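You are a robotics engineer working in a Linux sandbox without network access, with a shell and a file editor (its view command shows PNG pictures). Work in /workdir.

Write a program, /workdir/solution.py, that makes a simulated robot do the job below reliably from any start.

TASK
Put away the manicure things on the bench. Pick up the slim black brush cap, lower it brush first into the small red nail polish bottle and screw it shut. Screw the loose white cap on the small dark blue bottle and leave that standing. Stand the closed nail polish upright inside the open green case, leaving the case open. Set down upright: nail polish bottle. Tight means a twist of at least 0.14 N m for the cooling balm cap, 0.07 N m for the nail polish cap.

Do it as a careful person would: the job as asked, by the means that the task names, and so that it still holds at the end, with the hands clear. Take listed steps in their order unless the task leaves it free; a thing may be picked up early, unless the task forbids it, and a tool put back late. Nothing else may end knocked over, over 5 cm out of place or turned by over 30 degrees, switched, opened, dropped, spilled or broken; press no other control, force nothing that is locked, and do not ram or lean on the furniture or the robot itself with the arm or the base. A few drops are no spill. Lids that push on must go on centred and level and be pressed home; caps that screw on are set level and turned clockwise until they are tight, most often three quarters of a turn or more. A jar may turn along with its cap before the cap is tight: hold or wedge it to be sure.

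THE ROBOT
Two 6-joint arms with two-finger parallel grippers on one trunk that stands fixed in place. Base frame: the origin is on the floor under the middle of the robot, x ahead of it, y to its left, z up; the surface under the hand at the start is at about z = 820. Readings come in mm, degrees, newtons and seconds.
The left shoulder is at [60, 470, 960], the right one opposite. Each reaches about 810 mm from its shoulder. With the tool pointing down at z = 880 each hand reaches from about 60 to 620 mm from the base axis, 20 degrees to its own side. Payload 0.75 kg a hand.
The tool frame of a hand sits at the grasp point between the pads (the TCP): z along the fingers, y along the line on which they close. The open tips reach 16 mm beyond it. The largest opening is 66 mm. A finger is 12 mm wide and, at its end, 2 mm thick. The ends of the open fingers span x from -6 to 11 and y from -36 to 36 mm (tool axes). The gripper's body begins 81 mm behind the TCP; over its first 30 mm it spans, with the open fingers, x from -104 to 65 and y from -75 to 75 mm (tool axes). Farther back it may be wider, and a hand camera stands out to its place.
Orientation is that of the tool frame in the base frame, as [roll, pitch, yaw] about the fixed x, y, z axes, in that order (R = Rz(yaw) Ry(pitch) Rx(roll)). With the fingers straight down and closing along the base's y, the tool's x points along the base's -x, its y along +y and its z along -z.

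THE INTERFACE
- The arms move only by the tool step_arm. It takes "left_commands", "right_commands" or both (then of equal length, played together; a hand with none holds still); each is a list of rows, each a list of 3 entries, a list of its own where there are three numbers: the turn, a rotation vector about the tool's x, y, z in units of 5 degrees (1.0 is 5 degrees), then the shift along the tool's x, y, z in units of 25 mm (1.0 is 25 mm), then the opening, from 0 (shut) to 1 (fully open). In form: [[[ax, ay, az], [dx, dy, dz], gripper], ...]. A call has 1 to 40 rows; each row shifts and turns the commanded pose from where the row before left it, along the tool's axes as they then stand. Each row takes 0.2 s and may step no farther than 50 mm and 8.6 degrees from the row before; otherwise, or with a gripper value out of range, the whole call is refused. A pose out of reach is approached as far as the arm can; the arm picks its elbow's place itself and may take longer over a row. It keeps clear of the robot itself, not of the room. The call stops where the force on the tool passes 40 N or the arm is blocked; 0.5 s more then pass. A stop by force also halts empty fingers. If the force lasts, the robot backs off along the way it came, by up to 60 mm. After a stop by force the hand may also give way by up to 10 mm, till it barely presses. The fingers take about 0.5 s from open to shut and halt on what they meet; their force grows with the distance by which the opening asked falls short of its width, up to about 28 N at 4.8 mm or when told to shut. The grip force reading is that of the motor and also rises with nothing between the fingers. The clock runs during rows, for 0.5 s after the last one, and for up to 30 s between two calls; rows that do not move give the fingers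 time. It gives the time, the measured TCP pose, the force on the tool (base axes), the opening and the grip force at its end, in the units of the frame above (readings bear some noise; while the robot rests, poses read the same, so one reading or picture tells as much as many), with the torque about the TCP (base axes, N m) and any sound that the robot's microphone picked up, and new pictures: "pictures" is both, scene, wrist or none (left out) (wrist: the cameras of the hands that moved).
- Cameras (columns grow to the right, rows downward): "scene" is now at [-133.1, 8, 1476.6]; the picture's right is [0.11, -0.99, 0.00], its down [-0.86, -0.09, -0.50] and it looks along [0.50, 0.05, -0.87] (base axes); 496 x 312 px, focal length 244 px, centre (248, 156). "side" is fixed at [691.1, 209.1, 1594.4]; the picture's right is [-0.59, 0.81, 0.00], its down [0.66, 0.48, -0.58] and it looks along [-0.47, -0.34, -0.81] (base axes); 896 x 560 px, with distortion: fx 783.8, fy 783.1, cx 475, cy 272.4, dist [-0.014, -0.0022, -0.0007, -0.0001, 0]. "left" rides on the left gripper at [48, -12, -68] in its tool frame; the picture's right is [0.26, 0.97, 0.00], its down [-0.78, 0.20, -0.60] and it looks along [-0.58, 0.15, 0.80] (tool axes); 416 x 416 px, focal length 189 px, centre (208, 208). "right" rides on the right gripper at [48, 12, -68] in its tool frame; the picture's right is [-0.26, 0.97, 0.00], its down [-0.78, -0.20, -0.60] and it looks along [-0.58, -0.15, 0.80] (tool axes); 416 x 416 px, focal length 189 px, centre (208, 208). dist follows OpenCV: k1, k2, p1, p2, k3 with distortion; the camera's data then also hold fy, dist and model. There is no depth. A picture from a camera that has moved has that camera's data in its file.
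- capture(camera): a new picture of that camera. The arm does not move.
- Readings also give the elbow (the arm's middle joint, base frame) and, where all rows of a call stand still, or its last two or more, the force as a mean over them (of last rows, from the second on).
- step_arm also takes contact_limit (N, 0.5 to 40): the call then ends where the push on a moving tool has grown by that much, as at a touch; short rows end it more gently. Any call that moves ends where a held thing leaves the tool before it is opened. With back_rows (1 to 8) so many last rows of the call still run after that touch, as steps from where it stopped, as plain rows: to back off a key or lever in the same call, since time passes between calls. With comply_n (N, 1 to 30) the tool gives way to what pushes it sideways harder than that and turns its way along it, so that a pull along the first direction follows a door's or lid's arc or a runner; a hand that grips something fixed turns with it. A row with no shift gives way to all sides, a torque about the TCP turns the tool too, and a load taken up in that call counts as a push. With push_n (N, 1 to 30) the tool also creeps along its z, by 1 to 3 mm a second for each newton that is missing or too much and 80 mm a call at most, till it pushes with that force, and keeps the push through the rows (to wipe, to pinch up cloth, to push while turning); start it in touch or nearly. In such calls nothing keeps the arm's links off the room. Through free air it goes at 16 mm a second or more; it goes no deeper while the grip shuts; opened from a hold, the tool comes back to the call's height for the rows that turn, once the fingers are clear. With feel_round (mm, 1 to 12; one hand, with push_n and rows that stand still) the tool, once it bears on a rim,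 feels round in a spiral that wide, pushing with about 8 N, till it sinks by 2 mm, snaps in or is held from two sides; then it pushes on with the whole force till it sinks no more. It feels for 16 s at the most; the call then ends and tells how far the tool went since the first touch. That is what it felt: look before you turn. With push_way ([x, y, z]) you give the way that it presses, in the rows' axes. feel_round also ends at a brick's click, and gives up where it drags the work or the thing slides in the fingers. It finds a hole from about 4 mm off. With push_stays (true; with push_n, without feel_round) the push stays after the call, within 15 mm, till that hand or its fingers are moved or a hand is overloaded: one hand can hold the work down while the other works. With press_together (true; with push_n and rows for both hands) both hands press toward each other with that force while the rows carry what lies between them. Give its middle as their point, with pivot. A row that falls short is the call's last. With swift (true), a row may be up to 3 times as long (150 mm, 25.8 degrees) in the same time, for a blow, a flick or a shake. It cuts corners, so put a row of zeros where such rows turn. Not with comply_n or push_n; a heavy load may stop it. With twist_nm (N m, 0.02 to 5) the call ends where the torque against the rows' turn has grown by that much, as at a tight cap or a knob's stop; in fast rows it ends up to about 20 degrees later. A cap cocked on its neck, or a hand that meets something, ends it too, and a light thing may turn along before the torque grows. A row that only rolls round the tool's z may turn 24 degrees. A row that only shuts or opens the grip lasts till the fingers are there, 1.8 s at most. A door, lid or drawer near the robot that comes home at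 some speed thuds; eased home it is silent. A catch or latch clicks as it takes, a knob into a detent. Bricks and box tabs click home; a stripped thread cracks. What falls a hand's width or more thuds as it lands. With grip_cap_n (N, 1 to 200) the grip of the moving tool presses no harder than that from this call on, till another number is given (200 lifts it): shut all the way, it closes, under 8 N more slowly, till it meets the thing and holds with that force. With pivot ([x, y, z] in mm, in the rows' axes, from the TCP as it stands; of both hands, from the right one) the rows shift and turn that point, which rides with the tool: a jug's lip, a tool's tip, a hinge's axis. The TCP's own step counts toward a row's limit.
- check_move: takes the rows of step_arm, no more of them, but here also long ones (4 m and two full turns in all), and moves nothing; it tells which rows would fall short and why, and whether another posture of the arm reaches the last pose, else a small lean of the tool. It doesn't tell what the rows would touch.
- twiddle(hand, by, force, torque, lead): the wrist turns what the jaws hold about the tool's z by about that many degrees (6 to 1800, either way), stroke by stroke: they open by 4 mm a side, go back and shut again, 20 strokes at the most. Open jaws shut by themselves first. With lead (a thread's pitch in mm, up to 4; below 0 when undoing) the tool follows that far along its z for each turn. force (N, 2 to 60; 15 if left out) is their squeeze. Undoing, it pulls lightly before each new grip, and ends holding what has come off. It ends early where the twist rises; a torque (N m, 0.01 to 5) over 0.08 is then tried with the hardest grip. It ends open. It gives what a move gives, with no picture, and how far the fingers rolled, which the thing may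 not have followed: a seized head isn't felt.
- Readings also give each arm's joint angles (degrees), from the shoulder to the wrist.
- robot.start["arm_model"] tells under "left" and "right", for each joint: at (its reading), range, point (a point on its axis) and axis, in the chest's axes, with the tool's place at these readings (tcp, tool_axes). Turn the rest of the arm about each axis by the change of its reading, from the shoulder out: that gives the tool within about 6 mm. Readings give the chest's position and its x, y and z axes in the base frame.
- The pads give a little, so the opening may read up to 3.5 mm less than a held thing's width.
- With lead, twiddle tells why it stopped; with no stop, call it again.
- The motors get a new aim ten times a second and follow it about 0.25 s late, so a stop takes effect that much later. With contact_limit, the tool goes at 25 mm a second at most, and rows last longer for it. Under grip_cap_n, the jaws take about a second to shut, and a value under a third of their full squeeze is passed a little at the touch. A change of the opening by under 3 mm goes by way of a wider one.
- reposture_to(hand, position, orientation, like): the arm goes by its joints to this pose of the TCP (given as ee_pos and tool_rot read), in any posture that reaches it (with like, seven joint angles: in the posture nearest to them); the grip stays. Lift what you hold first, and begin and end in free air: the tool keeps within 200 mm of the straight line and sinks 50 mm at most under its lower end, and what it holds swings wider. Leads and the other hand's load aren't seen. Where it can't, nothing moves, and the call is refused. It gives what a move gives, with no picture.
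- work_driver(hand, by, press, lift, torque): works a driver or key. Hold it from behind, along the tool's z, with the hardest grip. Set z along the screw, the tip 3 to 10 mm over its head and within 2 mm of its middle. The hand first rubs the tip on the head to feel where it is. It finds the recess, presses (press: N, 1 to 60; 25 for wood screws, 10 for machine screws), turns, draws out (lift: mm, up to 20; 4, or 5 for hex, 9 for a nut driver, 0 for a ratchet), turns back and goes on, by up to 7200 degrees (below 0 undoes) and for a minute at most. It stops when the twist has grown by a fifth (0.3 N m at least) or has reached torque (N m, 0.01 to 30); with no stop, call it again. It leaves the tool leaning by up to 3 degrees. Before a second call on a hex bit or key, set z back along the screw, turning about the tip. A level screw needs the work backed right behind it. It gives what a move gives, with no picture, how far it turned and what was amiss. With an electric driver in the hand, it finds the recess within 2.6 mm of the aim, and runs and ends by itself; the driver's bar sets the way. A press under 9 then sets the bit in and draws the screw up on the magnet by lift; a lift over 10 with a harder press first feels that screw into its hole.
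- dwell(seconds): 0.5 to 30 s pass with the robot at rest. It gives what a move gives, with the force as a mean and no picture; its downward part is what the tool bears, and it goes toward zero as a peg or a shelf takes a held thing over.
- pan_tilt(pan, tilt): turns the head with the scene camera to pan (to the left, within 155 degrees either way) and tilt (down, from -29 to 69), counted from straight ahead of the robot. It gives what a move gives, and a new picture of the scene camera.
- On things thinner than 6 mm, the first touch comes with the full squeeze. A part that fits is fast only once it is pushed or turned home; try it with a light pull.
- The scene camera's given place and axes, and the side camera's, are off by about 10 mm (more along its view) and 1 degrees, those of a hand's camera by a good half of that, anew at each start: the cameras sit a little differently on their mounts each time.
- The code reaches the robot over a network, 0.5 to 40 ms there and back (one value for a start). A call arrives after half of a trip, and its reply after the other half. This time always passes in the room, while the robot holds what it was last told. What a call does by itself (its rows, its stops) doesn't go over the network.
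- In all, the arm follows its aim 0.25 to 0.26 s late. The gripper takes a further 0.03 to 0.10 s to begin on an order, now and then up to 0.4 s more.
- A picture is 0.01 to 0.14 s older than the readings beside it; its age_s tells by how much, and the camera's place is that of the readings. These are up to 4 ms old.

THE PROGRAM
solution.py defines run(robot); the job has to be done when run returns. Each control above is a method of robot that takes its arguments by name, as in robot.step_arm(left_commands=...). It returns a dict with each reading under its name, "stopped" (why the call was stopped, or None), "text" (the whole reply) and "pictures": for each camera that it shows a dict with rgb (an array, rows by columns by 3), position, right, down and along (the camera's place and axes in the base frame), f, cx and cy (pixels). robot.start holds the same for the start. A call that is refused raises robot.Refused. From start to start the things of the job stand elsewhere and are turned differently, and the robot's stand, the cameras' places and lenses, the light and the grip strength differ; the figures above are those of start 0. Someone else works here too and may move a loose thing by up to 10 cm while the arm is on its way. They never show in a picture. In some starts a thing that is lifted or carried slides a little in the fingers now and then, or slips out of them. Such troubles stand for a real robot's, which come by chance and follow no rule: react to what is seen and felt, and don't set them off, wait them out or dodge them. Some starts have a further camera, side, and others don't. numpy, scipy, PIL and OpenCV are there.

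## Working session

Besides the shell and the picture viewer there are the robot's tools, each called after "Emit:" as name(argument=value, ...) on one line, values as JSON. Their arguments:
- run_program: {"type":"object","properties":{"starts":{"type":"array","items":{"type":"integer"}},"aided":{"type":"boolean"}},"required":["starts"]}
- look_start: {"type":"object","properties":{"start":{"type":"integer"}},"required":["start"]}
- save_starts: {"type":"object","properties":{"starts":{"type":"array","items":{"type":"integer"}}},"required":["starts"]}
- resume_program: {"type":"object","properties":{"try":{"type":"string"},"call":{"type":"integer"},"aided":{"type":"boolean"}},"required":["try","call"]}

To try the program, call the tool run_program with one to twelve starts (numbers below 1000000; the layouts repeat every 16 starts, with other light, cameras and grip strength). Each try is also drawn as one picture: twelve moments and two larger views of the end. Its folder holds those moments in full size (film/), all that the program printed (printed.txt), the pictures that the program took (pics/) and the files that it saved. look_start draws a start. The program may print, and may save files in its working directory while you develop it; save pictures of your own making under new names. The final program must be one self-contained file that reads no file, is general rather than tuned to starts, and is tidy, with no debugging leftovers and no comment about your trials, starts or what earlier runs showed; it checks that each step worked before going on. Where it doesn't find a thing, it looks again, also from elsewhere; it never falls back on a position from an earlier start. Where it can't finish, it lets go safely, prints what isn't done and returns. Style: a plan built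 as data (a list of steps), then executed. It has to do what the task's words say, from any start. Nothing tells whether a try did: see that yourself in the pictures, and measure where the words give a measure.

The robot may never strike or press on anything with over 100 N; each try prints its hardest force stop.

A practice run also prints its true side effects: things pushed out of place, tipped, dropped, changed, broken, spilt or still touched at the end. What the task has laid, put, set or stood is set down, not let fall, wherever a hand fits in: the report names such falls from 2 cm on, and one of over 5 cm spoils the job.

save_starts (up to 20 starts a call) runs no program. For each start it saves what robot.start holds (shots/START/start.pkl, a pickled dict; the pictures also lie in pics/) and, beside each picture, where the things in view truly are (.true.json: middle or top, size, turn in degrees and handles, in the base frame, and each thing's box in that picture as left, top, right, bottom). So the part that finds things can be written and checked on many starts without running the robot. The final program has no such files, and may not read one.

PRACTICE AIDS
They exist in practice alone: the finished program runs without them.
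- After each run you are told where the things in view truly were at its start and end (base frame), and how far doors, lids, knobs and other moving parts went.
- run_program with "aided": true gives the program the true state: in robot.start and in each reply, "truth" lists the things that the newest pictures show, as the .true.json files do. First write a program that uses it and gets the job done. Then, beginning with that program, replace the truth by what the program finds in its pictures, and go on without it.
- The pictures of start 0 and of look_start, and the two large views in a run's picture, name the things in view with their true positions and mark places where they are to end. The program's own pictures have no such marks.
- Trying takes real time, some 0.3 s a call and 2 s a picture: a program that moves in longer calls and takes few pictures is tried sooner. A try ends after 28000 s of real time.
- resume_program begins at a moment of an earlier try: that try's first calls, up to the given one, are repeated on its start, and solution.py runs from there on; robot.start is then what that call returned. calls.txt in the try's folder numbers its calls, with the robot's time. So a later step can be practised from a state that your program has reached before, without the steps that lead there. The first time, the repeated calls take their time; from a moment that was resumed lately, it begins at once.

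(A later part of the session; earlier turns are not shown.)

```bash
cd /workdir; cat src/i_job.py
```

```text
# ------------------------------------------------------------------- the job

WORK_AREA = np.array(list(itertools.product(range(315, 480, 10), range(-330, 331, 10))), float)
NEAR_HOME = 30.0  # how far from its first place the blue bottle may be left
CASE_FLOOR = np.array([0.0, -3.0, 3.0])
IDLE_TORQUE = 0.06  # what the wrist reads while it turns freely
# Where a cap feels for the neck, in tool axes.
NUDGES = [(x, y, 0) for x, y in ((-0.4, 0), (-1.2, 0), (0, 0), (1.1, 0), (-0.7, 1), (-0.7, -1), (0.5, 1), (0.5, -1))]


class Job:
    """The steps of the job. Each does nothing if its aim is already reached."""

    def __init__(self, robot):
        self.rig = Rig(robot)
        self.world = World(self.rig)
        self.hands = Hands(self.rig, self.world)
        self.in_doubt = False

    def calibrate(self):
        if self.world.clutter is None:
            self.world.calibrate()

    def spots(self, thing, wish, count=3):
        """The best free spots of the bench for a thing, as (cost, place); wish gives each place's own cost."""
        room = self.world.space(without=[thing]).room(WORK_AREA) - thing.shape.radius
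        places = np.c_[WORK_AREA, np.full(len(room), self.world.z)]
        costs = wish(places) + (np.maximum(0, 55 - room) / 25) ** 2 + BLOCKED * (room < 18)
        spots = []
        for i in np.argsort(costs):
            if len(spots) < count and all(norm(places[i] - place) > 25 for _, place in spots):
                spots.append((costs[i], places[i]))
        return spots

    def goals(self, thing, wish):
        return [goal for cost, place in self.spots(thing, wish) for goal in standing(place, cost)]

    @staticmethod
    def upright_reach(arm, places, height):
        """The cost of reaching down to some places from this height over them."""
        spare = arm.chain.upper + arm.chain.fore - np.linalg.norm(
            places + UP * (height + arm.chain.hand) - arm.chain.shoulder, axis=-1)
        return (np.maximum(0, 30 - spare) / 20) ** 2 + BLOCKED * (spare < 12)

    @staticmethod
    def leaning_reach(arm, places):
        """The cost of reaching some places with a hand that may lean."""
        return (np.maximum(0, np.linalg.norm(places - arm.chain.shoulder, axis=-1) - 560) / 90) ** 2

    def turning_cost(self, arm, bottle, place):
        """The cost of a hand's turning a bottle's cap all round at a place."""
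        space, body = self.world.space(without=[bottle, bottle.cap]), Body(bottle.cap.grip.opening)
        over = place + UP * (bottle.cap_grip.height + PAD)
        return (self.upright_reach(arm, place, bottle.cap_grip.height + PAD + STANDOFF)
                + max(space.risk(body, arm.facing(over, roll=roll)) for roll in range(0, 360, 30)))

    def make_room(self, bottle):
        """Have a bottle stand where a hand can get its cap and turn it all round."""
        world, cap = self.world, bottle.cap
        if bottle.stage == TIGHT or bottle.held_by_cap and angle_between(bottle.in_hand.R[:, 2], -UP) < 15:
            return
        extra = {arm: 0.0 for arm in self.rig.arms}
        if bottle.stage == OPEN:
            extra = {arm: BLOCKED * (cap.arm is not arm) if cap.arm else
                     min(3.0, self.upright_reach(arm, cap.pose.p, cap.grip.height + PAD + STANDOFF))
                     + norm(cap.pose.p - arm.chain.shoulder) / 100 for arm in extra}
        extra = {arm: cost - min(extra.values()) for arm, cost in extra.items()}
        here = bottle.pose.p
        staying = min(cost + self.turning_cost(arm, bottle, here) for arm, cost in extra.items())
        if bottle.arm:
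            staying = np.inf
        if staying < 1.2:
            return
        spots = []
        for arm, cost in extra.items():
            def wish(places):
                far = np.linalg.norm(places - bottle.home, axis=1)
                return (far / 200 + 0.7 * (bottle is world.balm and far > NEAR_HOME)
                        + self.upright_reach(arm, places, bottle.cap_grip.height + PAD + STANDOFF))
            spots += [(cost + own, self.turning_cost(arm, bottle, place), place)
                      for own, place in self.spots(bottle, wish, 8) if cost + own < BLOCKED]
        spots = sorted(spots, key=lambda spot: spot[0] + spot[1])[:3]
        if not spots:
            raise Trouble(f"there is no room for the {bottle.name}")
        if staying > spots[0][1] + 0.6:
            least = spots[0][0] + spots[0][1]
            self.hands.bring(bottle, [goal for a, b, place in spots for goal in standing(place, a + b - least)])

    def put_cap_on(self, bottle):
        """Pick up a bottle's cap and lower it onto the neck, watched by both hands' cameras."""
        world, hands, cap = self.world, self.hands, bottle.cap
        if bottle.stage > OPEN:
            return
        mouth = bottle.bare.height
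        lift = mouth - bottle.seat + SLIDE + 8
        seats = standing(bottle.pose(UP * bottle.seat))
        if not cap.arm:
            hands.take(cap, hands.plan_pick(cap, seats, lift, lean_cost=6, unwound=True))
            hands.lift(cap)
        hands.carry(cap, seats, lift, unwound=True)
        arm, other = cap.arm, self.rig.other(cap.arm)
        world.confirm(bottle, [world.look(arm)])
        eyes = [arm] + [other] * hands.watch(other, bottle.pose(UP * mouth), [bottle, cap])
        if not any(self.enter(bottle, eyes, nudge) for nudge in NUDGES):
            hands.lift(cap)
            raise Trouble(f"the {cap.name} does not find the neck")
        for height in np.arange(mouth - 13, bottle.seat + 7, -9):
            hands.hold_at(cap, bottle.pose(UP * height), 0.8, 3, askew=90, tries=4)
        seated = hands.lower(cap, bottle.pose(UP * bottle.seat))
        views = world.views_of(bottle, [world.look(eye) for eye in eyes])
        pose, score = fit_shape(bottle.bare, views, bottle.pose, ON_BENCH)
        seated = seated and score > SEEN and norm((pose.p - cap.pose.p)[:2]) < 3.5
        bottle.reach_stage(CAPPED)
        bottle.hand_to(arm, bottle.pose if seated else cap.pose @ Pose(-UP * bottle.seat), bottle.cap_grip)
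        cap.hand_to(None)
        if not seated:
            self.try_thread(bottle, eyes)

    def enter(self, bottle, eyes, nudge):
        """Line a cap up over its bottle and lower it a little; tells whether it passed the neck's rim."""
        world, cap, arm = self.world, bottle.cap, bottle.cap.arm
        mouth = world.z + bottle.bare.height
        for _ in range(4):
            views = [world.look(eye) for eye in eyes]
            if cap.pose.p[2] < mouth - 3:
                return True
            world.confirm_pair(bottle, views)
            over = np.r_[(bottle.pose.p + arm.pose.R @ nudge)[:2], mouth]
            if norm((over - cap.pose.p)[:2]) < 0.9 and cap.pose.p[2] < mouth + 5:
                break
            self.hands.hold_at(cap, over + UP * 12, 3, 11, tries=3)
            self.hands.sink(cap, over)
        for depth in (4.5, 6.0):
            self.rig.shift(arm, over - UP * depth - cap.pose.p, speed=20)
            self.rig.pause(arm)
            if cap.pose.p[2] < mouth - 3:
                return True
        self.rig.shift(arm, UP * 14)
        return False

    def take_cap(self, bottle):
        """Grip the cap of a standing bottle straight from above, with the wrist unwound."""
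        self.hands.take(bottle, self.hands.plan_pick(bottle, [], grips=[bottle.cap_grip], leans=[0], unwound=True))

    @staticmethod
    def well_gripped(bottle, arm):
        return arm.grip == 0 and abs(arm.width - bottle.cap_grip.width) < 2.5

    def coaxial(self, bottle, arm):
        """Whether a hand holds a bottle's cap so that a roll of the wrist turns it cleanly."""
        held = arm.pose.inverse() @ bottle.pose
        pad = held(UP * bottle.cap_grip.height) - UP * PAD
        return (self.well_gripped(bottle, arm) and norm(pad[:2]) < 3 and abs(pad[2]) < 5
                and angle_between(held.R[:, 2], -UP) < 5)

    def screw(self, bottle):
        """Press the cap on and turn it clockwise as far as the wrist goes."""
        world, rig, hands = self.world, self.rig, self.hands
        if bottle.stage > CAPPED:
            return
        if bottle.arm and not (self.coaxial(bottle, bottle.arm) and bottle.arm.roll < -60):
            hands.release(bottle, world.z)
        if not bottle.arm:
            self.take_cap(bottle)
        arm, other = bottle.arm, rig.other(bottle.arm)
        eyes = [arm] + [other] * hands.watch(other, bottle.pose(UP * bottle.bare.height), [bottle])
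        rig.twist(arm, ROLL_END - arm.roll, push_n=8, push_way=list(-arm.chain.forward(arm.aim).R[2]))
        bottle.hand_to(arm, straightened(bottle.pose, np.r_[bottle.pose.p[:2], world.z]))
        self.try_thread(bottle, eyes)

    def try_thread(self, bottle, eyes):
        """Lift a cap a little; its thread has taken if the bottle is seen to come along."""
        below = straightened(bottle.pose, np.r_[bottle.pose.p[:2], self.world.z])
        self.hands.lift(bottle, 20)
        views = [self.world.look(eye) for eye in eyes]
        turns = [Pose(R=yaw(angle)) for angle in range(0, bottle.shape.period, 30)]
        stayed = best_fit(bottle.bare, views, [below @ t for t in turns], ON_BENCH)
        came = best_fit(bottle.bare, views, [bottle.pose @ t for t in turns], [3, 3, 3, 2, 2, 15])
        if came[1] < max(stayed[1], 0.75 * SEEN):
            bottle.leave_cap()
            self.hands.lift(bottle.cap, bottle.bare.height - bottle.seat + 10)
            raise Trouble(f"the thread of the {bottle.cap.name} did not take")
        bottle.hand_to(bottle.arm, came[0])
        bottle.reach_stage(SCREWED)

    def tighten(self, bottle):
        """Hold the bottle in one hand and turn the cap with the other until the torque says it is tight."""
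        hands = self.hands
        if bottle.stage == TIGHT:
            return
        if not bottle.arm:
            self.take_cap(bottle)
            hands.lift(bottle)
        arm = bottle.arm
        arounds = range(0, 360, 90 if bottle.grip.square else 15)
        hands.meet(bottle, bottle.grip, [grasp_pose(bottle.grip, around, 90) for around in arounds], turning=True)
        try:
            for _ in range(4):
                if not (self.coaxial(bottle, arm) and arm.roll < 70):
                    self.regrip(bottle)
                if self.turn_tight(bottle, arm):
                    bottle.reach_stage(TIGHT)
                    break
            else:
                raise Trouble(f"the {bottle.cap.name} did not get tight")
            if not self.well_gripped(bottle, arm):
                self.regrip(bottle)
        finally:
            if self.well_gripped(bottle, arm):
                bottle.hand_to(arm, grip=bottle.cap_grip)
            hands.draw_back(self.rig.other(bottle.arm))

    def turn_tight(self, bottle, arm):
        """Turn a cap until the torque stays at twice the tight one, or the fingers keep slipping above that.

        The joint sticks and slips, so the torque is a mean over some small steps. A cap that
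        slips wanders out of the fingers, so the turning also ends when they close in.
        """
        width, torques, firm, slipping = arm.width, [], 0, 0
        for _ in range(60):
            if arm.roll >= ROLL_END - 2 or arm.width <= width - 1.2 or firm == 3 or slipping == 18:
                break
            self.rig.twist(arm, 2, rest=0)
            torques.append(arm.torque - IDLE_TORQUE)
            load = sum(torques[-6:]) / 6 / bottle.torque
            firm, slipping = firm + (load > 2.1), slipping + (load > 1.2)
        return firm > 0 or slipping == 18

    def regrip(self, bottle):
        """While one hand holds a bottle crosswise, the other takes its cap anew with the wrist unwound."""
        rig, holder, arm = self.rig, bottle.arm, self.rig.other(bottle.arm)
        rig.set_grip(arm, bottle.cap_grip.opening)
        rig.move({arm: arm.pose.backed(25)}, 50)
        tools = [grasp_pose(bottle.cap_grip, around, 0) for around in range(0, 360, 10)]
        tool = min(tools, key=lambda tool: arm.strain(bottle.pose @ tool) * 30
                   + arm.chain.sense * arm.joints_for(bottle.pose @ tool)[5])
        rig.move({arm: (bottle.pose @ tool).backed(25)})
        self.world.confirm_held(bottle, [self.world.look(arm), self.world.look(holder)])
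        rig.settle(arm, bottle.pose @ tool)
        rig.set_grip(arm, 0)
        if not self.well_gripped(bottle, arm):
            raise Trouble(f"the fingers missed the {bottle.cap.name}")

    def set_aside(self, bottle):
        """Stand a closed bottle on the bench, where the hand that reaches the case can get it."""
        case = self.world.case
        if not bottle.arm:
            return
        arm = min(self.rig.arms, key=lambda arm: norm(case.pose.p - arm.chain.shoulder))
        self.hands.bring(bottle, self.goals(bottle, lambda places: (
            self.leaning_reach(arm, places) + self.upright_reach(bottle.arm, places, 120)
            + np.linalg.norm(places - case.pose.p, axis=1) / 300)))

    def put_back(self, bottle):
        """Stand a bottle where it stood at first."""
        home, arm = bottle.home, bottle.arm
        if bottle.held_by_cap:
            self.hands.bring(bottle, self.goals(bottle, lambda places: (
                self.upright_reach(arm, places, 130) + np.linalg.norm(places - home, axis=1) / 25)))
        if bottle.arm or bottle.strayed or norm((bottle.pose.p - home)[:2]) > NEAR_HOME:
            shifts = [(0, 0, 0)] + [yaw(angle)[:, 0] * 15 for angle in (120, 180, 240)]
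            self.hands.bring(bottle, [goal for shift in shifts for goal in standing(home + shift, norm(shift) / 40)])

    def stowed(self, bottle):
        place = self.world.case.pose.inverse()(bottle.pose.p)
        return not bottle.arm and bottle.upright and abs(place[0]) < 36 and abs(place[1]) < 20

    def stow(self, bottle):
        """Stand a bottle in the open case."""
        case = self.world.case
        if bottle.strayed or not self.stowed(bottle):
            self.hands.bring(bottle, standing(case.pose(CASE_FLOOR)), lift=36 + SLIDE + 8, into=case)
        if not self.stowed(bottle):
            raise Trouble(f"the {bottle.name} does not stand in the case")

    def look_over(self, bottle):
        """See that a bottle still stands as it was left."""
        self.clear_hands()
        self.world.confirm(bottle, best_views(self.world.survey(self.rig.arms), bottle.middle))

    def take_stock(self):
        """See what the hands still hold, and find what is lost. In doubt, empty them and look in any case."""
        world = self.world
        for arm in self.rig.arms:
            thing = world.load(arm)
            if thing and not arm.holds(thing.held_at):
                self.hands.give_up(thing)
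        if self.in_doubt:
            self.empty_hands(but=[world.polish.cap])
        for arms in ([arm for arm in self.rig.arms if not world.load(arm)], self.rig.arms):
            if arms and (self.in_doubt or any(thing.lost for thing in world.things)):
                self.in_doubt = False
                for arm in sorted(self.rig.arms, key=lambda arm: arm.pose.p[2]):
                    self.hands.park(arm)
                world.find_all(world.survey(arms))
        for thing in world.things:
            if thing.lost:
                raise Trouble(f"the {thing.name} is nowhere to be seen")

    def set_down(self, thing):
        """Stand a held thing on a free spot near its first place."""
        self.hands.bring(thing, self.goals(thing, lambda places: (
            self.upright_reach(thing.arm, places, 130) + np.linalg.norm(places - thing.home, axis=1) / 200)))

    def empty_hands(self, but=()):
        """Set down what the hands hold. The brush cap won't stand, so it is best kept."""
        for thing in self.world.things:
            if thing.arm and thing not in but:
                with contextlib.suppress(Trouble):
                    self.set_down(thing)
                if thing.arm:
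                    self.hands.let_go(thing.arm)

    def move_aside(self, thing):
        """Move a thing, standing or lying, to a roomy spot between the arms; tells whether a hand could get it."""
        hands = self.hands
        goals = self.goals(thing, lambda places: sum(self.leaning_reach(arm, places) for arm in self.rig.arms)
                           + BLOCKED * (np.linalg.norm((places - thing.middle)[:, :2], axis=1) < 30))
        if not thing.arm:
            grasp = (hands.plan_pick(thing, goals) if thing.upright else
                     hands.plan_pick(thing, [], grips=thing.shared + thing.grips, leans=CROSSWISE + SLANTING))
            if not grasp:
                return False
            hands.take(thing, grasp)
            hands.lift(thing)
        if thing.pose.R[2, 2] > 0.5:
            hands.bring(thing, goals)
        else:
            lying = Pose(UP * thing.shape.radius, thing.pose.R) @ Pose(-thing.shape.middle)
            hands.carry(thing, [(cost, goal @ lying) for cost, goal in goals])
            hands.let_go(thing.arm)
        return True

    def free_up(self):
        """Move aside what no hand could get at, or else the nearest thing that crowds it."""
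        things, brush = self.world.things, self.world.polish.cap
        for thing in things:
            if thing.awkward:
                self.empty_hands(but=[thing, brush])
                thing.awkward = False
                gaps = {other: norm(other.middle - thing.middle) for other in things
                        if other.grip and not (other is brush and brush.upright)}
                any(self.move_aside(other) for other in sorted(gaps, key=gaps.get) if gaps[other] < 120)

    def right_fallen(self):
        """Pick up what lies on its side, and turn it upright by passing it to the other hand."""
        hands = self.hands
        for thing in self.world.things:
            if not thing.arm and not thing.upright:
                self.empty_hands()
                hands.take(thing, hands.plan_pick(thing, [], grips=thing.shared[:1], leans=CROSSWISE))
                hands.lift(thing)
            if thing.held_crosswise:
                hands.hand_over(thing)
                if isinstance(thing, Bottle):
                    self.set_down(thing)

    def clear_hands(self):
        """Set down whatever is still held, and take both hands away."""
        self.empty_hands()
        for arm in self.rig.arms:
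            self.hands.park(arm)
```

```bash
cd /workdir; cat src/h_hands.py src/j_plan.py
```

```text
# ------------------------------------------------------------ the hands' skills

STANDOFF = 60.0  # how far back along the fingers a hand looks before it goes in
LIFT = 28.0
BORNE = 14.0  # the upward force that is more than the joints' friction
LEANS = (0, 12, -12, 24, -24, 36, -36, 48, -48)
CROSSWISE = (-90, 96, -102, 105, -114, 114)
SLANTING = (78, -78, 66, -66, 54, -54)

# An arm, where it takes a thing, and the tool's pose in the thing's frame.
Grasp = collections.namedtuple("Grasp", "arm grip tool")


def grasp_pose(grip, around, lean, depth=PAD):
    """The tool's pose on a thing: turned around its axis, leaning from it, the axis so deep in the fingers."""
    R = yaw(around) @ turn([0, lean, 0]) @ DOWN
    return Pose(UP * grip.height - depth * R[:, 2], R)


def standing(place, cost=0.0):
    """Goals for a thing that is to stand at a place, turned any way."""
    return [(cost, Pose(place, yaw(angle))) for angle in range(0, 360, 15)]


def straightened(pose, place):
    return Pose(place, swing(pose.R[:, 2], UP) @ pose.R)


class Stop:
    """Costs of a hand's stop at a thing: it comes and goes along its fingers, or lifts the thing."""

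    def __init__(self, arm, grip, space, lift=LIFT, unwound=False):
        self.arm, self.space, self.lift, self.unwound = arm, space, lift, unwound
        self.body = Body(grip.opening)

    def poses(self, pose):
        return [pose.shifted(UP * self.lift), pose.backed(STANDOFF), pose]

    def strain(self, pose):
        if pose.R[2, 2] > -0.5 or self.arm.chain.stretch(pose) < 10:
            return BLOCKED
        roll = self.arm.chain.sense * self.arm.joints_for(pose)[5]
        wish = (roll + ROLL_END) / 150 if self.unwound else 0.1 * abs(roll) / ROLL_END
        return max(map(self.arm.strain, self.poses(pose))) + wish

    def risk(self, pose):
        return max(self.space.risk(self.body, at) for at in self.poses(pose) + [pose.backed(STANDOFF / 2)])

    def best(self, goals, tool):
        """The cost of the best of some (cost, pose) goals for a thing so held, and the tool's pose there."""
        return cheapest([(cost + self.strain(goal @ tool), goal @ tool) for cost, goal in goals], self.risk)


class Hands:
    """Moves that carry things about, each of them checked."""

    def __init__(self, rig, world):
        self.rig, self.world = rig, world

    def travel(self, arm, goal, speed=130.0):
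        """Go to a pose by a way that is clear; a load is carried no higher than need be."""
        world, load = self.world, self.world.load(arm)
        space, body = world.space(arm), world.body(arm)
        if space.risk(body, arm.pose) >= BLOCKED:
            self.rig.move({arm: arm.pose.shifted(UP * LIFT) if load else arm.pose.backed(STANDOFF)}, 50)

        def raised(pose, level):
            pose = pose.shifted(UP * max(0, world.z + level - pose(body.points)[:, 2].min()))
            while arm.chain.stretch(pose) < 14 and pose.p[0] > 200:
                pose = pose.shifted(-5 * yaw(arm.heading(pose.p))[:, 0])
            return pose

        def way(level):
            aims, last = [], arm.pose
            for stop in (raised(last, level), raised(goal, level), goal):
                if norm(stop.p - last.p) + norm(turn_of(stop.R.T @ last.R)) > 3:
                    aims += arm.path_to(arm.joints_for(stop), speed, aims[-1] if aims else None)
                    aims, last = aims + aims[-1:], stop
            return aims or [arm.aim]

        def risk(aims):
            risks = [space.risk(body, arm.tool_at(q), comfort=24) for q in aims]
            return max(risks) + 0.1 * sum(risks)

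        liked = 120 if not load and norm((goal.p - arm.pose.p)[:2]) > 50 else 0
        ways = [(abs(level - liked) / 200, way(level)) for level in (0, 30, 55, 85, 120, 160, 200)]
        self.rig.play({arm: cheapest(ways, risk, np.inf)[1]}, 1)
        if norm(arm.pose.p - goal.p) > 35:
            raise Trouble(f"the {arm.hand} hand did not get to its place")

    def park(self, arm):
        """Take a hand out of the other's way; a load stays upright."""
        place = np.array([290, 380 * arm.side, self.world.z + 200])
        if norm(arm.pose.p - place) > 25:
            kept = Pose(place, yaw(arm.heading(place) - arm.heading(arm.pose.p)) @ arm.pose.R)
            self.travel(arm, kept if self.world.load(arm) and arm.reaches(kept) else arm.facing(place, 10), 160)

    def plan_pick(self, thing, goals, lift=LIFT, grips=None, leans=LEANS, lean_cost=0.6, unwound=False):
        """The best grasp from which a thing can reach one of its goals, if there is one."""
        grips = [grip._replace(play=play) for grip in grips or thing.grips for play in (PLAY, LEAST_PLAY)]
        space, options = self.world.space(without=[thing]), []
        itself = Space(-np.inf, [[0, 0]], [thing.pose(thing.shape.points)])
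        free = [arm for arm in self.rig.arms if not self.world.load(arm)]
        depths = (PAD,) if thing.upright else (PAD, PAD + 5)
        for arm, grip, lean, depth in itertools.product(free, grips, leans, depths):
            here = Stop(arm, grip, space, unwound=unwound and not goals)
            arounds = range(0, 360, 90 if grip.square and thing.upright else 15)
            tools = [grasp_pose(grip, around, lean, depth) for around in arounds]
            strains = [here.strain(thing.pose @ tool) for tool in tools]
            if min(strains) >= BLOCKED or itself.risk(here.body, thing.pose @ tools[0]) >= BLOCKED:
                continue
            cost = lean_cost * abs(abs(lean) - abs(leans[0])) / 48 + (depth - PAD) / 5 + (PLAY - grip.play) / 4
            cost += Stop(arm, grip, space, lift, unwound).best(goals, tools[0])[0] if goals else 0
            options += [(cost + strain, (here, Grasp(arm, grip, tool))) for strain, tool in zip(strains, tools)]
        option = cheapest(options, lambda option: option[0].risk(thing.pose @ option[1].tool))[1]
        return option and option[1]

    def close_on(self, thing, grasp):
        """From the standoff, go in to a thing and grip it."""
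        arm, goal = grasp.arm, thing.pose @ grasp.tool
        self.rig.settle(arm, goal.backed(STANDOFF), 3, 8, tries=3)
        self.rig.settle(arm, goal.backed(9), 1.5, 3, speed=70, tries=4)
        self.rig.settle(arm, goal)
        self.rig.set_grip(arm, 0)
        if not -4.5 < arm.width - grasp.grip.width < 3.5:
            self.rig.set_grip(arm, grasp.grip.opening)
            self.rig.move({arm: goal.backed(STANDOFF)}, 60)
            thing.lost = not thing.arm
            raise Trouble(f"the fingers missed the {thing.name}")

    def take(self, thing, grasp):
        """Grip a resting thing."""
        thing.strayed = False
        if not grasp:
            thing.awkward = True
            raise Trouble(f"no hand can get at the {thing.name}")
        arm = grasp.arm
        self.park(self.rig.other(arm))
        arm.grip = grasp.grip.opening
        self.travel(arm, (thing.pose @ grasp.tool).backed(STANDOFF))
        for _ in range(3):
            if self.world.confirm(thing, [self.world.look(arm)]) < 2.5:
                break
            self.rig.move({arm: (thing.pose @ grasp.tool).backed(STANDOFF)}, 50)
        self.close_on(thing, grasp)
        aside = arm.pose.inverse()(thing.pose(UP * grasp.grip.height))[1]
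        thing.hand_to(arm, thing.pose.shifted(-aside * arm.pose.R[:, 1]), grasp.grip)

    def lift(self, thing, height=LIFT):
        arm = thing.arm
        self.rig.settle(arm, arm.pose.shifted(UP * height), 9, 5, tries=3)
        if not arm.holds(thing.held_at):
            raise Trouble(f"the {thing.name} did not stay in the fingers")

    def carry(self, thing, goals, lift=LIFT, unwound=False):
        """Bring a held thing over the best of its goals; gives that place."""
        arm = thing.arm
        self.park(self.rig.other(arm))
        stop = Stop(arm, thing.held_at, self.world.space(without=[thing]), lift, unwound)
        pose = stop.best(goals, thing.in_hand.inverse())[1]
        if not pose:
            thing.awkward = True
            raise Trouble(f"the hand can't bring the {thing.name} to its place")
        self.travel(arm, pose.shifted(UP * lift), 100)
        return pose(thing.in_hand.p)

    def hold_at(self, thing, place, within, height, askew=3.0, tries=9):
        """Hold a thing with its foot at a place, and upright if it leans by more than askew."""
        arm = thing.arm
        pose = straightened(thing.pose, place) @ thing.in_hand.inverse()
        if angle_between(thing.pose.R[:, 2], UP) < askew or not arm.reaches(pose):
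            pose = arm.pose.shifted(place - thing.pose.p)
        self.rig.settle(arm, pose, within, height, thing.in_hand.p, 40, tries)

    def sink(self, thing, place):
        """Bring a thing down to just over a place. In small steps no joint turns back, so it keeps to its line."""
        for _ in range(12):
            off = place - thing.pose.p
            if off[2] > -4.5 and norm(off[:2]) < 0.6:
                return
            rise = 9 if off[2] > -2.5 else np.clip(off[2] + 2.5, min(-3, off[2] / 2), -1)
            self.rig.shift(thing.arm, np.r_[off[:2], rise], thing.in_hand.p, speed=20)

    def lower(self, thing, place):
        """Lower a thing in small steps until something bears it; tells whether its foot is then at the place."""
        arm, stalls = thing.arm, 0
        with self.rig.touching(arm):
            self.hold_at(thing, place + UP * min(12, thing.pose.p[2] - place[2]), 1.5, 3, askew=5, tries=5)
            for _ in range(16):
                before = thing.pose.p
                self.rig.shift(arm, np.r_[(place - before)[:2], -3.5 * (1 + stalls)], speed=20)
                stalls = (stalls + 1) * (before[2] - thing.pose.p[2] < 1.5 or arm.force[2] > BORNE)
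                if stalls > (thing.pose.p[2] > place[2] + 2):
                    break
        return abs(thing.pose.p[2] - place[2]) < 5

    def release(self, thing, z):
        """Let go of a thing that stands on the level z, draw back and see that it stays."""
        arm = thing.arm
        thing.hand_to(None, straightened(thing.pose, np.r_[thing.middle[:2], z]))
        self.rig.set_grip(arm, thing.held_at.opening)
        self.rig.move({arm: arm.pose.backed(STANDOFF)}, 60)
        self.world.confirm(thing, [self.world.look(arm)])

    def bring(self, thing, goals, lift=LIFT, into=None):
        """Pick a thing up, unless it is held, and stand it at one of its goals, which may lie in another thing."""
        if not thing.arm:
            self.take(thing, self.plan_pick(thing, goals, lift))
            self.lift(thing)
        place = self.carry(thing, goals, lift)
        views = [self.world.look(thing.arm)]
        self.world.confirm_held(thing, views)
        if into:
            place = into.pose.inverse()(place)
            self.world.confirm(into, views)
            place = into.pose(place)
        self.lower(thing, place)
        self.release(thing, place[2])

    def plan_meeting(self, thing, grip, tools, turning):
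        """Where a hand holds a thing out to the other, and the best of some tool poses on it for that one."""
        arm, other = thing.arm, self.rig.other(thing.arm)
        own, theirs = Body(thing.held_at.opening), Body(grip.opening)
        space, options = self.world.space(without=[thing]), []
        palm = cKDTree(thing.in_hand.inverse()(PALM))
        tools = [tool for tool in tools if palm.query(tool(theirs.points))[0].min() > 10]
        for tilt, roll, tool in itertools.product((45,) if turning else (45, 57), range(0, 360, 15), tools):
            R = turn([-tilt * arm.side, 0, 0]) @ DOWN @ yaw(roll)
            askew = angle_between(R @ thing.in_hand.R @ tool.R[:, 2], [0, arm.side, -1])
            if askew > (10 if turning else 30):
                continue
            for x, y, height in itertools.product((320, 360), (0, -50, 50), (75, 110, 145, 180)):
                pose = Pose([x, y, self.world.z + height] - R @ thing.in_hand(UP * grip.height), R)
                wound = turning * (arm.chain.sense * arm.joints_for(pose)[5] + 180)
                cost = (height + wound + askew) / 150 + arm.strain(pose) + other.strain(pose @ thing.in_hand @ tool)
                options.append((cost, (pose, tool)))

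        def risk(option):
            pose, taking = option[0], option[0] @ thing.in_hand @ option[1]
            poses = [pose @ Pose(R=yaw(roll)) for roll in range(0, 360, 45)] if turning else [pose]
            return max([space.risk(own, at, 24) for at in poses]
                       + [space.risk(theirs, taking.backed(back), 24) for back in (0, STANDOFF)])

        option = cheapest(options, risk)[1]
        if not option:
            raise Trouble("there is no room for the hands to meet")
        return option

    def meet(self, thing, grip, tools, turning=False):
        """Hold a thing out to the other hand, which grips it too."""
        arm, other = thing.arm, self.rig.other(thing.arm)
        meeting, tool = self.plan_meeting(thing, grip, tools, turning)
        self.park(other)
        self.travel(arm, meeting, 100)
        other.grip = grip.opening
        self.travel(other, (thing.pose @ tool).backed(STANDOFF))
        self.world.confirm_held(thing, [self.world.look(arm), self.world.look(other)])
        self.close_on(thing, Grasp(other, grip, tool))
        thing.hand_to(other, grip=grip)

    def draw_back(self, arm):
        """Open a hand and draw it back along its fingers."""
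        self.rig.set_grip(arm, arm.width + PLAY)
        self.rig.move({arm: arm.pose.backed(STANDOFF)}, 70)

    def hand_over(self, thing):
        """Pass a thing that is held crosswise to the other hand, which takes it from its top."""
        arm, grip = thing.arm, max(thing.grips + thing.shared, key=lambda grip: grip.height)
        around = bearing(thing.in_hand.R[1])
        self.meet(thing, grip, [grasp_pose(grip, around + half, 0) for half in (0, 180)])
        self.draw_back(arm)

    def let_go(self, arm):
        """Lower what a hand holds to the bench, wherever it is, and open the fingers."""
        thing = self.world.load(arm)
        drop = max(0, thing.pose(thing.shape.points)[:, 2].min() - self.world.z)
        with contextlib.suppress(Trouble):
            self.rig.settle(arm, arm.pose.shifted(-UP * drop), 5, 2, speed=25, tries=4)
        thing.hand_to(None)
        self.draw_back(arm)

    def give_up(self, thing):
        """Part with a thing that has slid out of its grip. It may still hang by its top, so it is lowered first."""
        if thing.arm.width > 3:
            thing.hand_to(thing.arm, thing.pose @ Pose(UP * (thing.pad_height + 5 - thing.shape.height)))
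            self.let_go(thing.arm)
        thing.hand_to(None)
        thing.lost = thing.strayed = True

    def watch(self, arm, point, subjects=()):
        """Bring a free hand to where its camera sees a point from the side, clear of a hand that turns over it."""
        world, body, options = self.world, Body(FULL_OPEN), []
        turning = sweep(CIRCLE, (75, 110), (112, 140), (112, 240)) + [*point[:2], world.z]
        space, between = world.space(arm, more=[turning]), world.space(without=subjects).solids
        for lean, swerve, away, height in itertools.product((45, 28), (0, 22, -22, 44, -44), (140, 175, 210),
                                                            (70, 105, 140)):
            place = point[:2] - away * yaw(arm.heading(point) + swerve)[:2, 0]
            pose = Pose([*place, world.z + height], arm.facing(point, lean, swerve=swerve).R)
            options.append((away / 100 + height / 100 + arm.strain(pose), pose))

        def further(pose):
            line = subdivide([pose(arm.eye().p), point], 8)
            return space.risk(body, pose, comfort=24) + 3 * (between.query(line)[0].min() < 22)

        pose = cheapest(options, further)[1]
        if pose:
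            arm.grip = FULL_OPEN
            self.travel(arm, pose, 160)
        return bool(pose)


# ------------------------------------------------------------------ the plan

TRIES_A_STEP, TRIES_IN_ALL = 6, 20
SETBACKS = (Trouble, ValueError, cv2.error)  # the last two come from a fit that a picture can't support

# Each step: what it does, the method that does it, and the bottles that it is about.
PLAN = [
    ("look over the bench", Job.calibrate),
    ("find the things", Job.take_stock),
    ("free up what no hand could get at", Job.free_up),
    ("right what has fallen", Job.right_fallen),
    ("make room for the nail polish", Job.make_room, "polish"),
    ("lower the brush cap into the nail polish", Job.put_cap_on, "polish"),
    ("screw the brush cap on", Job.screw, "polish"),
    ("tighten the brush cap", Job.tighten, "polish"),
    ("set the nail polish down", Job.set_aside, "polish"),
    ("make room for the blue bottle", Job.make_room, "balm"),
    ("put the white cap on the blue bottle", Job.put_cap_on, "balm"),
    ("screw the white cap on", Job.screw, "balm"),
    ("tighten the white cap", Job.tighten, "balm"),
    ("leave the blue bottle standing in its place", Job.put_back, "balm"),
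    ("stand the nail polish in the case", Job.stow, "polish"),
    ("see that the blue bottle still stands", Job.look_over, "balm"),
    ("take the hands away", Job.clear_hands),
]


def carry_out(job, plan):
    """Go through a plan, from its top again after any trouble; gives the steps that are left undone."""
    failures, done = collections.Counter(), 0
    while sum(failures.values()) < TRIES_IN_ALL and max(failures.values(), default=0) < TRIES_A_STEP:
        for index, (words, step, *bottles) in enumerate(plan):
            try:
                step(job, *[getattr(job.world, name) for name in bottles])
            except SETBACKS as trouble:
                print(f"Could not {words}: {trouble}.")
                failures[index] += 1
                job.in_doubt = failures[index] % 2 == 0
                done = index if bottles else done
                break
        else:
            return []
    return plan[done:-1]


def run(robot):
    job = Job(robot)
    undone = carry_out(job, PLAN)
    if undone and job.world.clutter is not None:
        with contextlib.suppress(*SETBACKS):
            job.clear_hands()
    print("Not done: " + "; ".join(step[0] for step in undone) + "." if undone else "The job is done.")
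```

```bash
cd /workdir; head -5 runs/046_start97/calls.txt; wc -l runs/046_start97/calls.txt; ls runs/046_start97/pics | grep png | tr '\n' ' ' | fold -w 200; cat runs/046_start97/pics/$(ls runs/046_start97/pics | grep json | sed -n 60p); for d in runs/045_* runs/046_*; do echo $d $(wc -l < $d/calls.txt) $(tail -1 $d/calls.txt | cut -c1-80); done
```

```text
1 2.4 s step_arm
2 2.4 s capture
3 2.4 s capture
4 4.4 s step_arm
5 4.4 s capture
821 runs/046_start97/calls.txt
000_left.png 000_right.png 000_scene.png 000_side.png 002_left.png 003_right.png 005_left.png 006_right.png 009_left.png 010_right.png 012_left.png 013_right.png 015_left.png 016_right.png 019_left.pn
g 020_right.png 022_left.png 023_right.png 026_left.png 027_right.png 031_right.png 045_right.png 048_right.png 049_left.png 058_right.png 059_left.png 064_right.png 065_left.png 078_right.png 079_lef
t.png 087_right.png 088_left.png 096_right.png 097_left.png 111_right.png 112_left.png 136_right.png 147_right.png 151_left.png 162_left.png 172_left.png 175_left.png 191_left.png 194_left.png 195_rig
ht.png 202_left.png 203_right.png 205_left.png 206_right.png 209_left.png 210_right.png 218_left.png 219_right.png 223_left.png 224_right.png 230_left.png 231_right.png 235_left.png 236_right.png 246_
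left.png 247_right.png 256_left.png 257_right.png 259_left.png 260_right.png 264_left.png 265_right.png 272_left.png 273_right.png 277_left.png 278_right.png 284_left.png 285_right.png 287_left.png 28
8_right.png 298_left.png 299_right.png 301_left.png 302_right.png 304_left.png 305_right.png 312_left.png 313_right.png 326_left.png 327_right.png 332_left.png 333_right.png 336_left.png 337_right.png
 342_left.png 343_right.png 353_left.png 354_right.png 362_left.png 363_right.png 369_left.png 370_right.png 372_left.png 373_right.png 381_left.png 382_right.png 384_left.png 385_right.png 388_left.p
ng 389_right.png 394_left.png 395_right.png 413_left.png 416_left.png 417_right.png 421_left.png 422_right.png 427_left.png 428_right.png 430_left.png 431_right.png 438_left.png 439_right.png 449_left
.png 450_right.png 452_left.png 453_right.png 455_left.png 456_right.png 466_left.png 467_right.png 470_left.png 471_right.png 475_left.png 476_right.png 479_left.png 480_right.png 488_left.png 489_ri
ght.png 493_left.png 494_right.png 498_left.png 499_right.png 501_left.png 502_right.png 511_left.png 512_right.png 515_left.png 516_right.png 521_left.png 522_right.png 529_left.png 530_right.png 545
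_left.png 546_right.png 550_left.png 551_right.png 556_left.png 557_right.png 559_left.png 560_right.png 567_left.png 568_right.png 571_left.png 572_right.png 574_left.png 575_right.png 584_left.png 5
85_right.png 593_left.png 594_right.png 597_left.png 598_right.png 602_left.png 603_right.png 612_left.png 613_right.png 626_left.png 636_left.png 640_left.png 641_right.png 643_left.png 644_right.png
 647_left.png 648_right.png 650_left.png 651_right.png 653_left.png 654_right.png 656_left.png 657_right.png 659_left.png 660_right.png 663_left.png 675_left.png 677_left.png 678_right.png 683_left.pn
g 684_right.png 686_left.png 687_right.png 689_left.png 690_right.png 698_left.png 699_right.png 703_left.png 704_right.png 709_left.png 710_right.png 720_left.png 721_right.png 730_left.png 731_right
.png 734_left.png 737_left.png 751_left.png 752_right.png 758_left.png 759_right.png 787_left.png 798_left.png 800_left.png 808_left.png 818_left.png 820_left.png 836_left.png 847_left.png 850_left.pn
g 851_right.png 853_left.png 854_right.png 856_left.png 857_right.png 859_left.png 860_right.png 862_left.png 863_right.png 865_left.png 866_right.png 868_left.png 869_right.png {"position": [484.7, 59.8, 988.1], "right": [-0.6682, -0.7438, 0.0203], "down": [-0.6059, 0.5597, 0.5654], "along": [-0.4318, 0.3655, -0.8246], "f": 188.9, "cx": 208.0, "cy": 208.0, "age_s": 0.053}runs/045_start88 259 259 378.6 s step_arm
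runs/045_start89 299 299 401.7 s step_arm
runs/045_start90 383 383 507.8 s step_arm
runs/045_start91 315 315 420.2 s step_arm
runs/045_start92 347 347 456.2 s step_arm
runs/045_start93 332 332 433.6 s step_arm
runs/045_start94 348 348 455.6 s step_arm
runs/045_start95 329 329 415.5 s step_arm
runs/046_start100 314 314 423.2 s step_arm
runs/046_start101 288 288 402.1 s step_arm
runs/046_start102 324 324 437.9 s step_arm
runs/046_start103 397 397 481.0 s step_arm
runs/046_start96 338 338 460.1 s step_arm
runs/046_start97 821 821 847.7 s step_arm
runs/046_start98 368 368 458.0 s step_arm
runs/046_start99 299 299 410.7 s step_arm
```

```bash
cd /workdir; cat src/g_world.py
```

```text
# ------------------------------------------------------ what is on the bench

OPEN, CAPPED, SCREWED, TIGHT = range(4)
MOVED_WITHIN, FALLEN_WITHIN = 130.0, 300.0  # how far a thing is looked for that was moved, or has fallen
SLIDE = 14.0  # how far a carried thing may slide down unnoticed
PAD = 7.0  # how far beyond the TCP the fingers bear on a thing
PLAY, LEAST_PLAY = 18.0, 10.0  # how much wider than a thing the fingers open

# The hands' places for a look over the whole bench: x, y of the left, y of the right.
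SURVEY = [(310, (70, -320)), (310, (200, -200)), (310, (330, -70)), (410, (330, -90)), (410, (90, -300))]
NEAR_SURVEY = [(240, (290, -90)), (240, (90, -290))]


class Grip(collections.namedtuple("Grip", "height width square play", defaults=[False, PLAY])):
    """Where the fingers take a thing: the height on its axis, the width there, and whether it has flats."""

    @property
    def opening(self):
        return self.width + self.play


class Thing:
    """One of the job's things. It rests at a pose, or an arm holds it, or it is lost from sight.

    Shared are the heights of a low and a high grip, at which two hands can hold it at once.
    It is awkward once no hand could get at it, and strayed once it has left the fingers by itself.
    """

    def __init__(self, name, shape, grip=None, shared=()):
        self.name, self.shape, self.grip = name, shape, grip
        self.shared = [grip._replace(height=height) for height in shared]
        self.home = self.rest = self.arm = self.in_hand = self.held_at = None
        self.lost, self.awkward, self.strayed = True, False, False

    @property
    def pose(self):
        return self.arm.pose @ self.in_hand if self.arm else self.rest

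    @property
    def middle(self):
        return self.pose(self.shape.middle)

    @property
    def upright(self):
        return self.pose.R[2, 2] > 0.95

    @property
    def grips(self):
        return [self.grip]

    @property
    def held_crosswise(self):
        return bool(self.arm) and self.in_hand.R[2, 2] > -0.5

    @property
    def pad_height(self):
        """The height on its axis at which the pads bear on it."""
        return self.in_hand.inverse()(UP * PAD)[2]

    @property
    def squared(self):
        """Its pose as the pads line it up: midway between them and parallel to them."""
        held, height, flat = self.in_hand, self.pad_height, np.array([1, 0, 1])
        R = swing(held.R[:, 2], held.R[:, 2] * flat) @ held.R
        return self.arm.pose @ Pose(held(UP * height) * flat - R[:, 2] * height, R)

    def hand_to(self, arm, pose=None, grip=None):
        """Note that an arm holds it from now on, or that none does."""
        self.rest, self.held_at = pose or self.pose, grip or self.held_at
        self.arm, self.in_hand = arm, arm and arm.pose.inverse() @ self.rest


class Bottle(Thing):
    """A bottle, which takes in its cap once that is on. Seats: the heights of the cap's foot, loose and screwed."""

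    def __init__(self, name, shape, grip, shared, cap, seats, torque):
        super().__init__(name, shape, grip, shared)
        self.bare, self.cap, self.seats, self.torque = shape, cap, seats, torque
        self.reach_stage(OPEN)

    def reach_stage(self, stage):
        self.stage, self.seat = stage, self.seats[stage >= SCREWED]
        self.shape = self.bare.topped(self.cap.shape, self.seat) if stage > OPEN else self.bare
        self.cap_grip = self.cap.grip._replace(height=self.cap.grip.height + self.seat)

    @property
    def grips(self):
        return [self.grip] + [self.cap_grip] * (self.stage >= SCREWED)

    @property
    def held_by_cap(self):
        return bool(self.arm) and self.held_at.width == self.cap.grip.width

    def leave_cap(self):
        """Note that the hand holds only the cap, and that the bottle has to be looked for."""
        self.cap.hand_to(self.arm, self.pose @ Pose(UP * self.seat), self.cap.grip)
        self.hand_to(None)
        self.reach_stage(OPEN)
        self.lost = True


class World:
    """What is known about the bench and the things on it."""

    def __init__(self, rig):
        self.rig = rig
        brush = Thing("brush cap", BRUSH, Grip(45, 14.6), (33, 56))
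        cap = Thing("white cap", BALM_CAP, Grip(11, 22.9), (6, 14))
        self.polish = Bottle("nail polish", POLISH, Grip(16, 26.2, square=True), (12, 27), brush, (10.0, 8.0), 0.07)
        self.balm = Bottle("blue bottle", BALM, Grip(21, 31.2), (16, 31), cap, (56.3, 53.0), 0.14)
        self.case = Thing("green case", CASE)
        self.z, self.clutter, self.surveys = BENCH_ABOUT, None, 0

    @property
    def things(self):
        bottles = [self.polish, self.balm]
        return bottles + [bottle.cap for bottle in bottles if bottle.stage == OPEN] + [self.case]

    @property
    def placed(self):
        return [thing for thing in self.things if thing.pose]

    def load(self, arm):
        return next((thing for thing in self.things if thing.arm is arm), None)

    def body(self, arm):
        thing = self.load(arm)
        if not thing:
            return Body(max(arm.width, arm.grip))
        points = thing.pose(thing.shape.points[::5])
        return Body(arm.width, arm.pose.inverse()(np.vstack([points, points - UP * SLIDE])))

    def space(self, arm=None, without=(), more=()):
        """The obstacles, less some things; for an arm, with the other hand and less its own load."""
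        clouds = [thing.pose(thing.shape.points) for thing in self.placed
                  if thing not in without and not (arm and thing.arm is arm)]
        if arm:
            other = self.rig.other(arm)
            clouds.append(other.pose(Body(other.width).points))
        return Space(self.z, self.clutter, clouds + list(more))

    def look(self, arm):
        other = self.rig.other(arm)
        return self.rig.look(arm).behind([other.pose(finger(FINGER_BODY, side, other.width)) for side in (-1, 1)])

    def survey(self, arms, stops=NEAR_SURVEY + SURVEY):
        """Look over the bench with some hands, each time from other places."""
        views, tilted = [], turn([0, -20, 0]) @ DOWN
        shift = yaw(137 * self.surveys)[:, 0] * 30 * bool(self.surveys)
        self.surveys += 1
        for arm in arms:
            arm.grip = arm.grip if self.load(arm) else FULL_OPEN
        for x, y in stops:
            self.rig.move({arm: Pose(shift + [x, y[arm.side < 0], self.z + 210], tilted) for arm in arms}, 170, 2)
            views += [self.rig.look(arm) for arm in arms]
        return views

    def calibrate(self):
        """Fit the arms' errors to pictures from many postures, and find everything in the same pictures."""
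        views, close = self.survey(self.rig.arms, SURVEY), []
        for roll, width in ((-100, FULL_OPEN), (0, 45), (100, FULL_OPEN)):
            for arm in self.rig.arms:
                arm.grip = width
            self.rig.move({arm: arm.facing([350, 200 * arm.side, self.z + 160], roll=-arm.side * roll)
                           for arm in self.rig.arms}, 170, 2)
            close += [self.rig.look(arm) for arm in self.rig.arms]
        calibration = Calibration(self.rig.arms)
        for arm in self.rig.arms:
            calibration.find_mount(arm, [view for view in close if view.arm is arm])
        calibration.add(views + close, (28, 4))
        self.z = calibration.z
        views += close
        for _ in range(3):
            if all([self.search(thing, views, SEEN) for thing in self.things if thing.lost]):
                self.clutter = clutter_cells(views, self.z, self.things)
                return
            views += self.survey(self.rig.arms)
        raise Trouble("not all the things are to be seen")

    def views_of(self, thing, views):
        """The views, with whatever stands before the thing counted as hidden."""
        def nearer(view):
            return [other.pose(points) for other in self.placed for points, _ in other.shape.parts
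                    if other is not thing and not other.lost
                    and norm(other.pose(points.mean(0)) - view.camera.p) < norm(thing.middle - view.camera.p)]
        return [view.behind(nearer(view)) for view in views]

    def confirm(self, thing, views):
        """Fit a resting thing anew; it is lost if the views show it neither there nor nearby."""
        was, middle = thing.pose, thing.middle
        angles = (0, 180) if not thing.upright else (0, -30, 30) if thing.shape.period == 90 else (0,)
        starts = [Pose(middle, yaw(angle) @ was.R) @ Pose(-thing.shape.middle) for angle in angles]
        pose, score = best_fit(thing.shape, self.views_of(thing, views), starts, ON_BENCH)
        thing.rest, thing.lost = (was, True) if score < SEEN else (pose, False)
        if score < SURE:
            self.search(thing, views, max(SURE, score + 0.15), MOVED_WITHIN)
        if thing.lost or norm(thing.middle - middle) > 12 or thing.pose.R[:, 2] @ was.R[:, 2] < 0.8:
            raise Trouble(f"the {thing.name} is not as it was")
        return norm(thing.middle - middle)

    def confirm_held(self, thing, views):
        """Fit anew how a thing sits in the fingers: as it was gripped, or slid, unless the views show otherwise."""
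        thing.hand_to(thing.arm, thing.squared)
        tool, views = thing.arm.pose, self.views_of(thing, views)
        way = tool.R[:, 2] if thing.held_crosswise else -thing.pose.R[:, 2]
        room = np.clip(thing.shape.height - thing.pad_height, 1, 36)
        starts = [thing.pose.shifted(way * slide) for slide in np.arange(0, room, 7)]
        pose, score = best_fit(thing.shape, views, starts, [3, 0.7, 5, 1, 5, 3], tool.R, tie=0.1)
        if score < 0.8:
            self.check_swing(thing, views, starts[:3], max(SEEN, score + 0.2))
        if score < 0.75 * SEEN or not thing.arm.holds(thing.held_at):
            raise Trouble(f"the {thing.name} can't be made out in the fingers")
        moved = pose(thing.shape.middle) - thing.middle
        slide = moved @ way * (abs(moved @ way) > 2.8)
        if abs((moved - slide * way) @ tool.R[:, 2]) < 2.8:
            plain = thing.pose.shifted(way * slide)
            pose = fit_shape(thing.shape, views, plain, [3, 0.7, 0, 1, 5, 3], (7, 4, 2), tool.R)[0]
            if norm(pose.p - plain.p) < 2.2 and angle_between(pose.R[:, 2], plain.R[:, 2]) < 6:
                aside = fit_shape(thing.shape, views, plain, [3, 0.5, 2, 0, 0, 0], (7, 4, 2), tool.R)[0].p - plain.p
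                pose = plain.shifted(tool.R[:, 0] * np.clip(aside @ tool.R[:, 0], -2, 2))
        thing.hand_to(thing.arm, pose)

    @staticmethod
    def check_swing(thing, views, starts, least):
        """Note it as a trouble if the views show that a thing has swung between the pads."""
        pads = thing.arm.pose @ Pose(UP * PAD)
        swings = [pads @ Pose(R=turn([0, angle, 0])) @ pads.inverse() for angle in (18, -18, 36, -36, 54, -54)]
        pose, score = best_fit(thing.shape, views, [swung @ start for start in starts for swung in swings],
                               [5, 0.7, 5, 1, 10, 3], pads.R)
        if score > least:
            thing.hand_to(thing.arm, pose)
            raise Trouble(f"the {thing.name} has swung in the fingers")

    def confirm_pair(self, bottle, views):
        """Fit a bottle and the cap held over it. A second view is first shifted to agree on the bottle's place."""
        cap = bottle.cap
        self.confirm_held(cap, views)
        self.confirm(bottle, views[:1])
        if len(views) > 1:
            pose, score = fit_shape(bottle.shape, self.views_of(bottle, views[1:]), bottle.pose, [2, 2, 2, 0, 0, 0])
            if score > SURE:
                views[1].camera = views[1].camera.shifted(bottle.pose.p - pose.p)
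                cap.hand_to(cap.arm, fit_shape(cap.shape, self.views_of(cap, views), cap.pose,
                                               [3, 0.5, 3, 0, 0, 0], (5, 3, 2), cap.arm.pose.R)[0])

    def locate(self, shape, views, near, within):
        """The pose and score of a shape that stands or lies near a pose, or anywhere."""
        standing = find(shape, views, self.z, False, near and near.p, within)
        if standing[1] >= SURE or shape is CASE:
            return standing
        return better(standing, find(shape, views, self.z, True, near and near.p, within))

    def recognise(self, bottle, views):
        """Tell anew whether a resting bottle has its cap on, by which of its two shapes fits the views better."""
        bare, capped = (self.locate(shape, views, bottle.pose, FALLEN_WITHIN)[1]
                        for shape in (bottle.bare, bottle.bare.topped(bottle.cap.shape, bottle.seat)))
        if bottle.stage > OPEN and bare > max(SURE, capped + 0.12):
            bottle.reach_stage(OPEN)
            bottle.cap.lost = True
        elif bottle.stage == OPEN and capped > max(SURE, bare + 0.05):
            bottle.reach_stage(CAPPED)

    def find_all(self, views):
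        """Find anew whatever no hand holds."""
        for bottle in (self.polish, self.balm):
            if not bottle.arm and not bottle.cap.arm:
                self.recognise(bottle, views)
        for thing in self.things:
            if not thing.arm:
                self.search(thing, views, *((SEEN, FALLEN_WITHIN) if thing.lost else (SURE, MOVED_WITHIN)))

    def search(self, thing, views, least, within=FALLEN_WITHIN):
        """Look for a thing in some views; tells whether it was found."""
        pose, score = self.locate(thing.shape, views, thing.pose, within)
        if score >= least:
            thing.rest, thing.lost = pose, False
            if thing.home is None or thing.upright and not thing.held_at:
                thing.home = pose.p
        return score >= least
```

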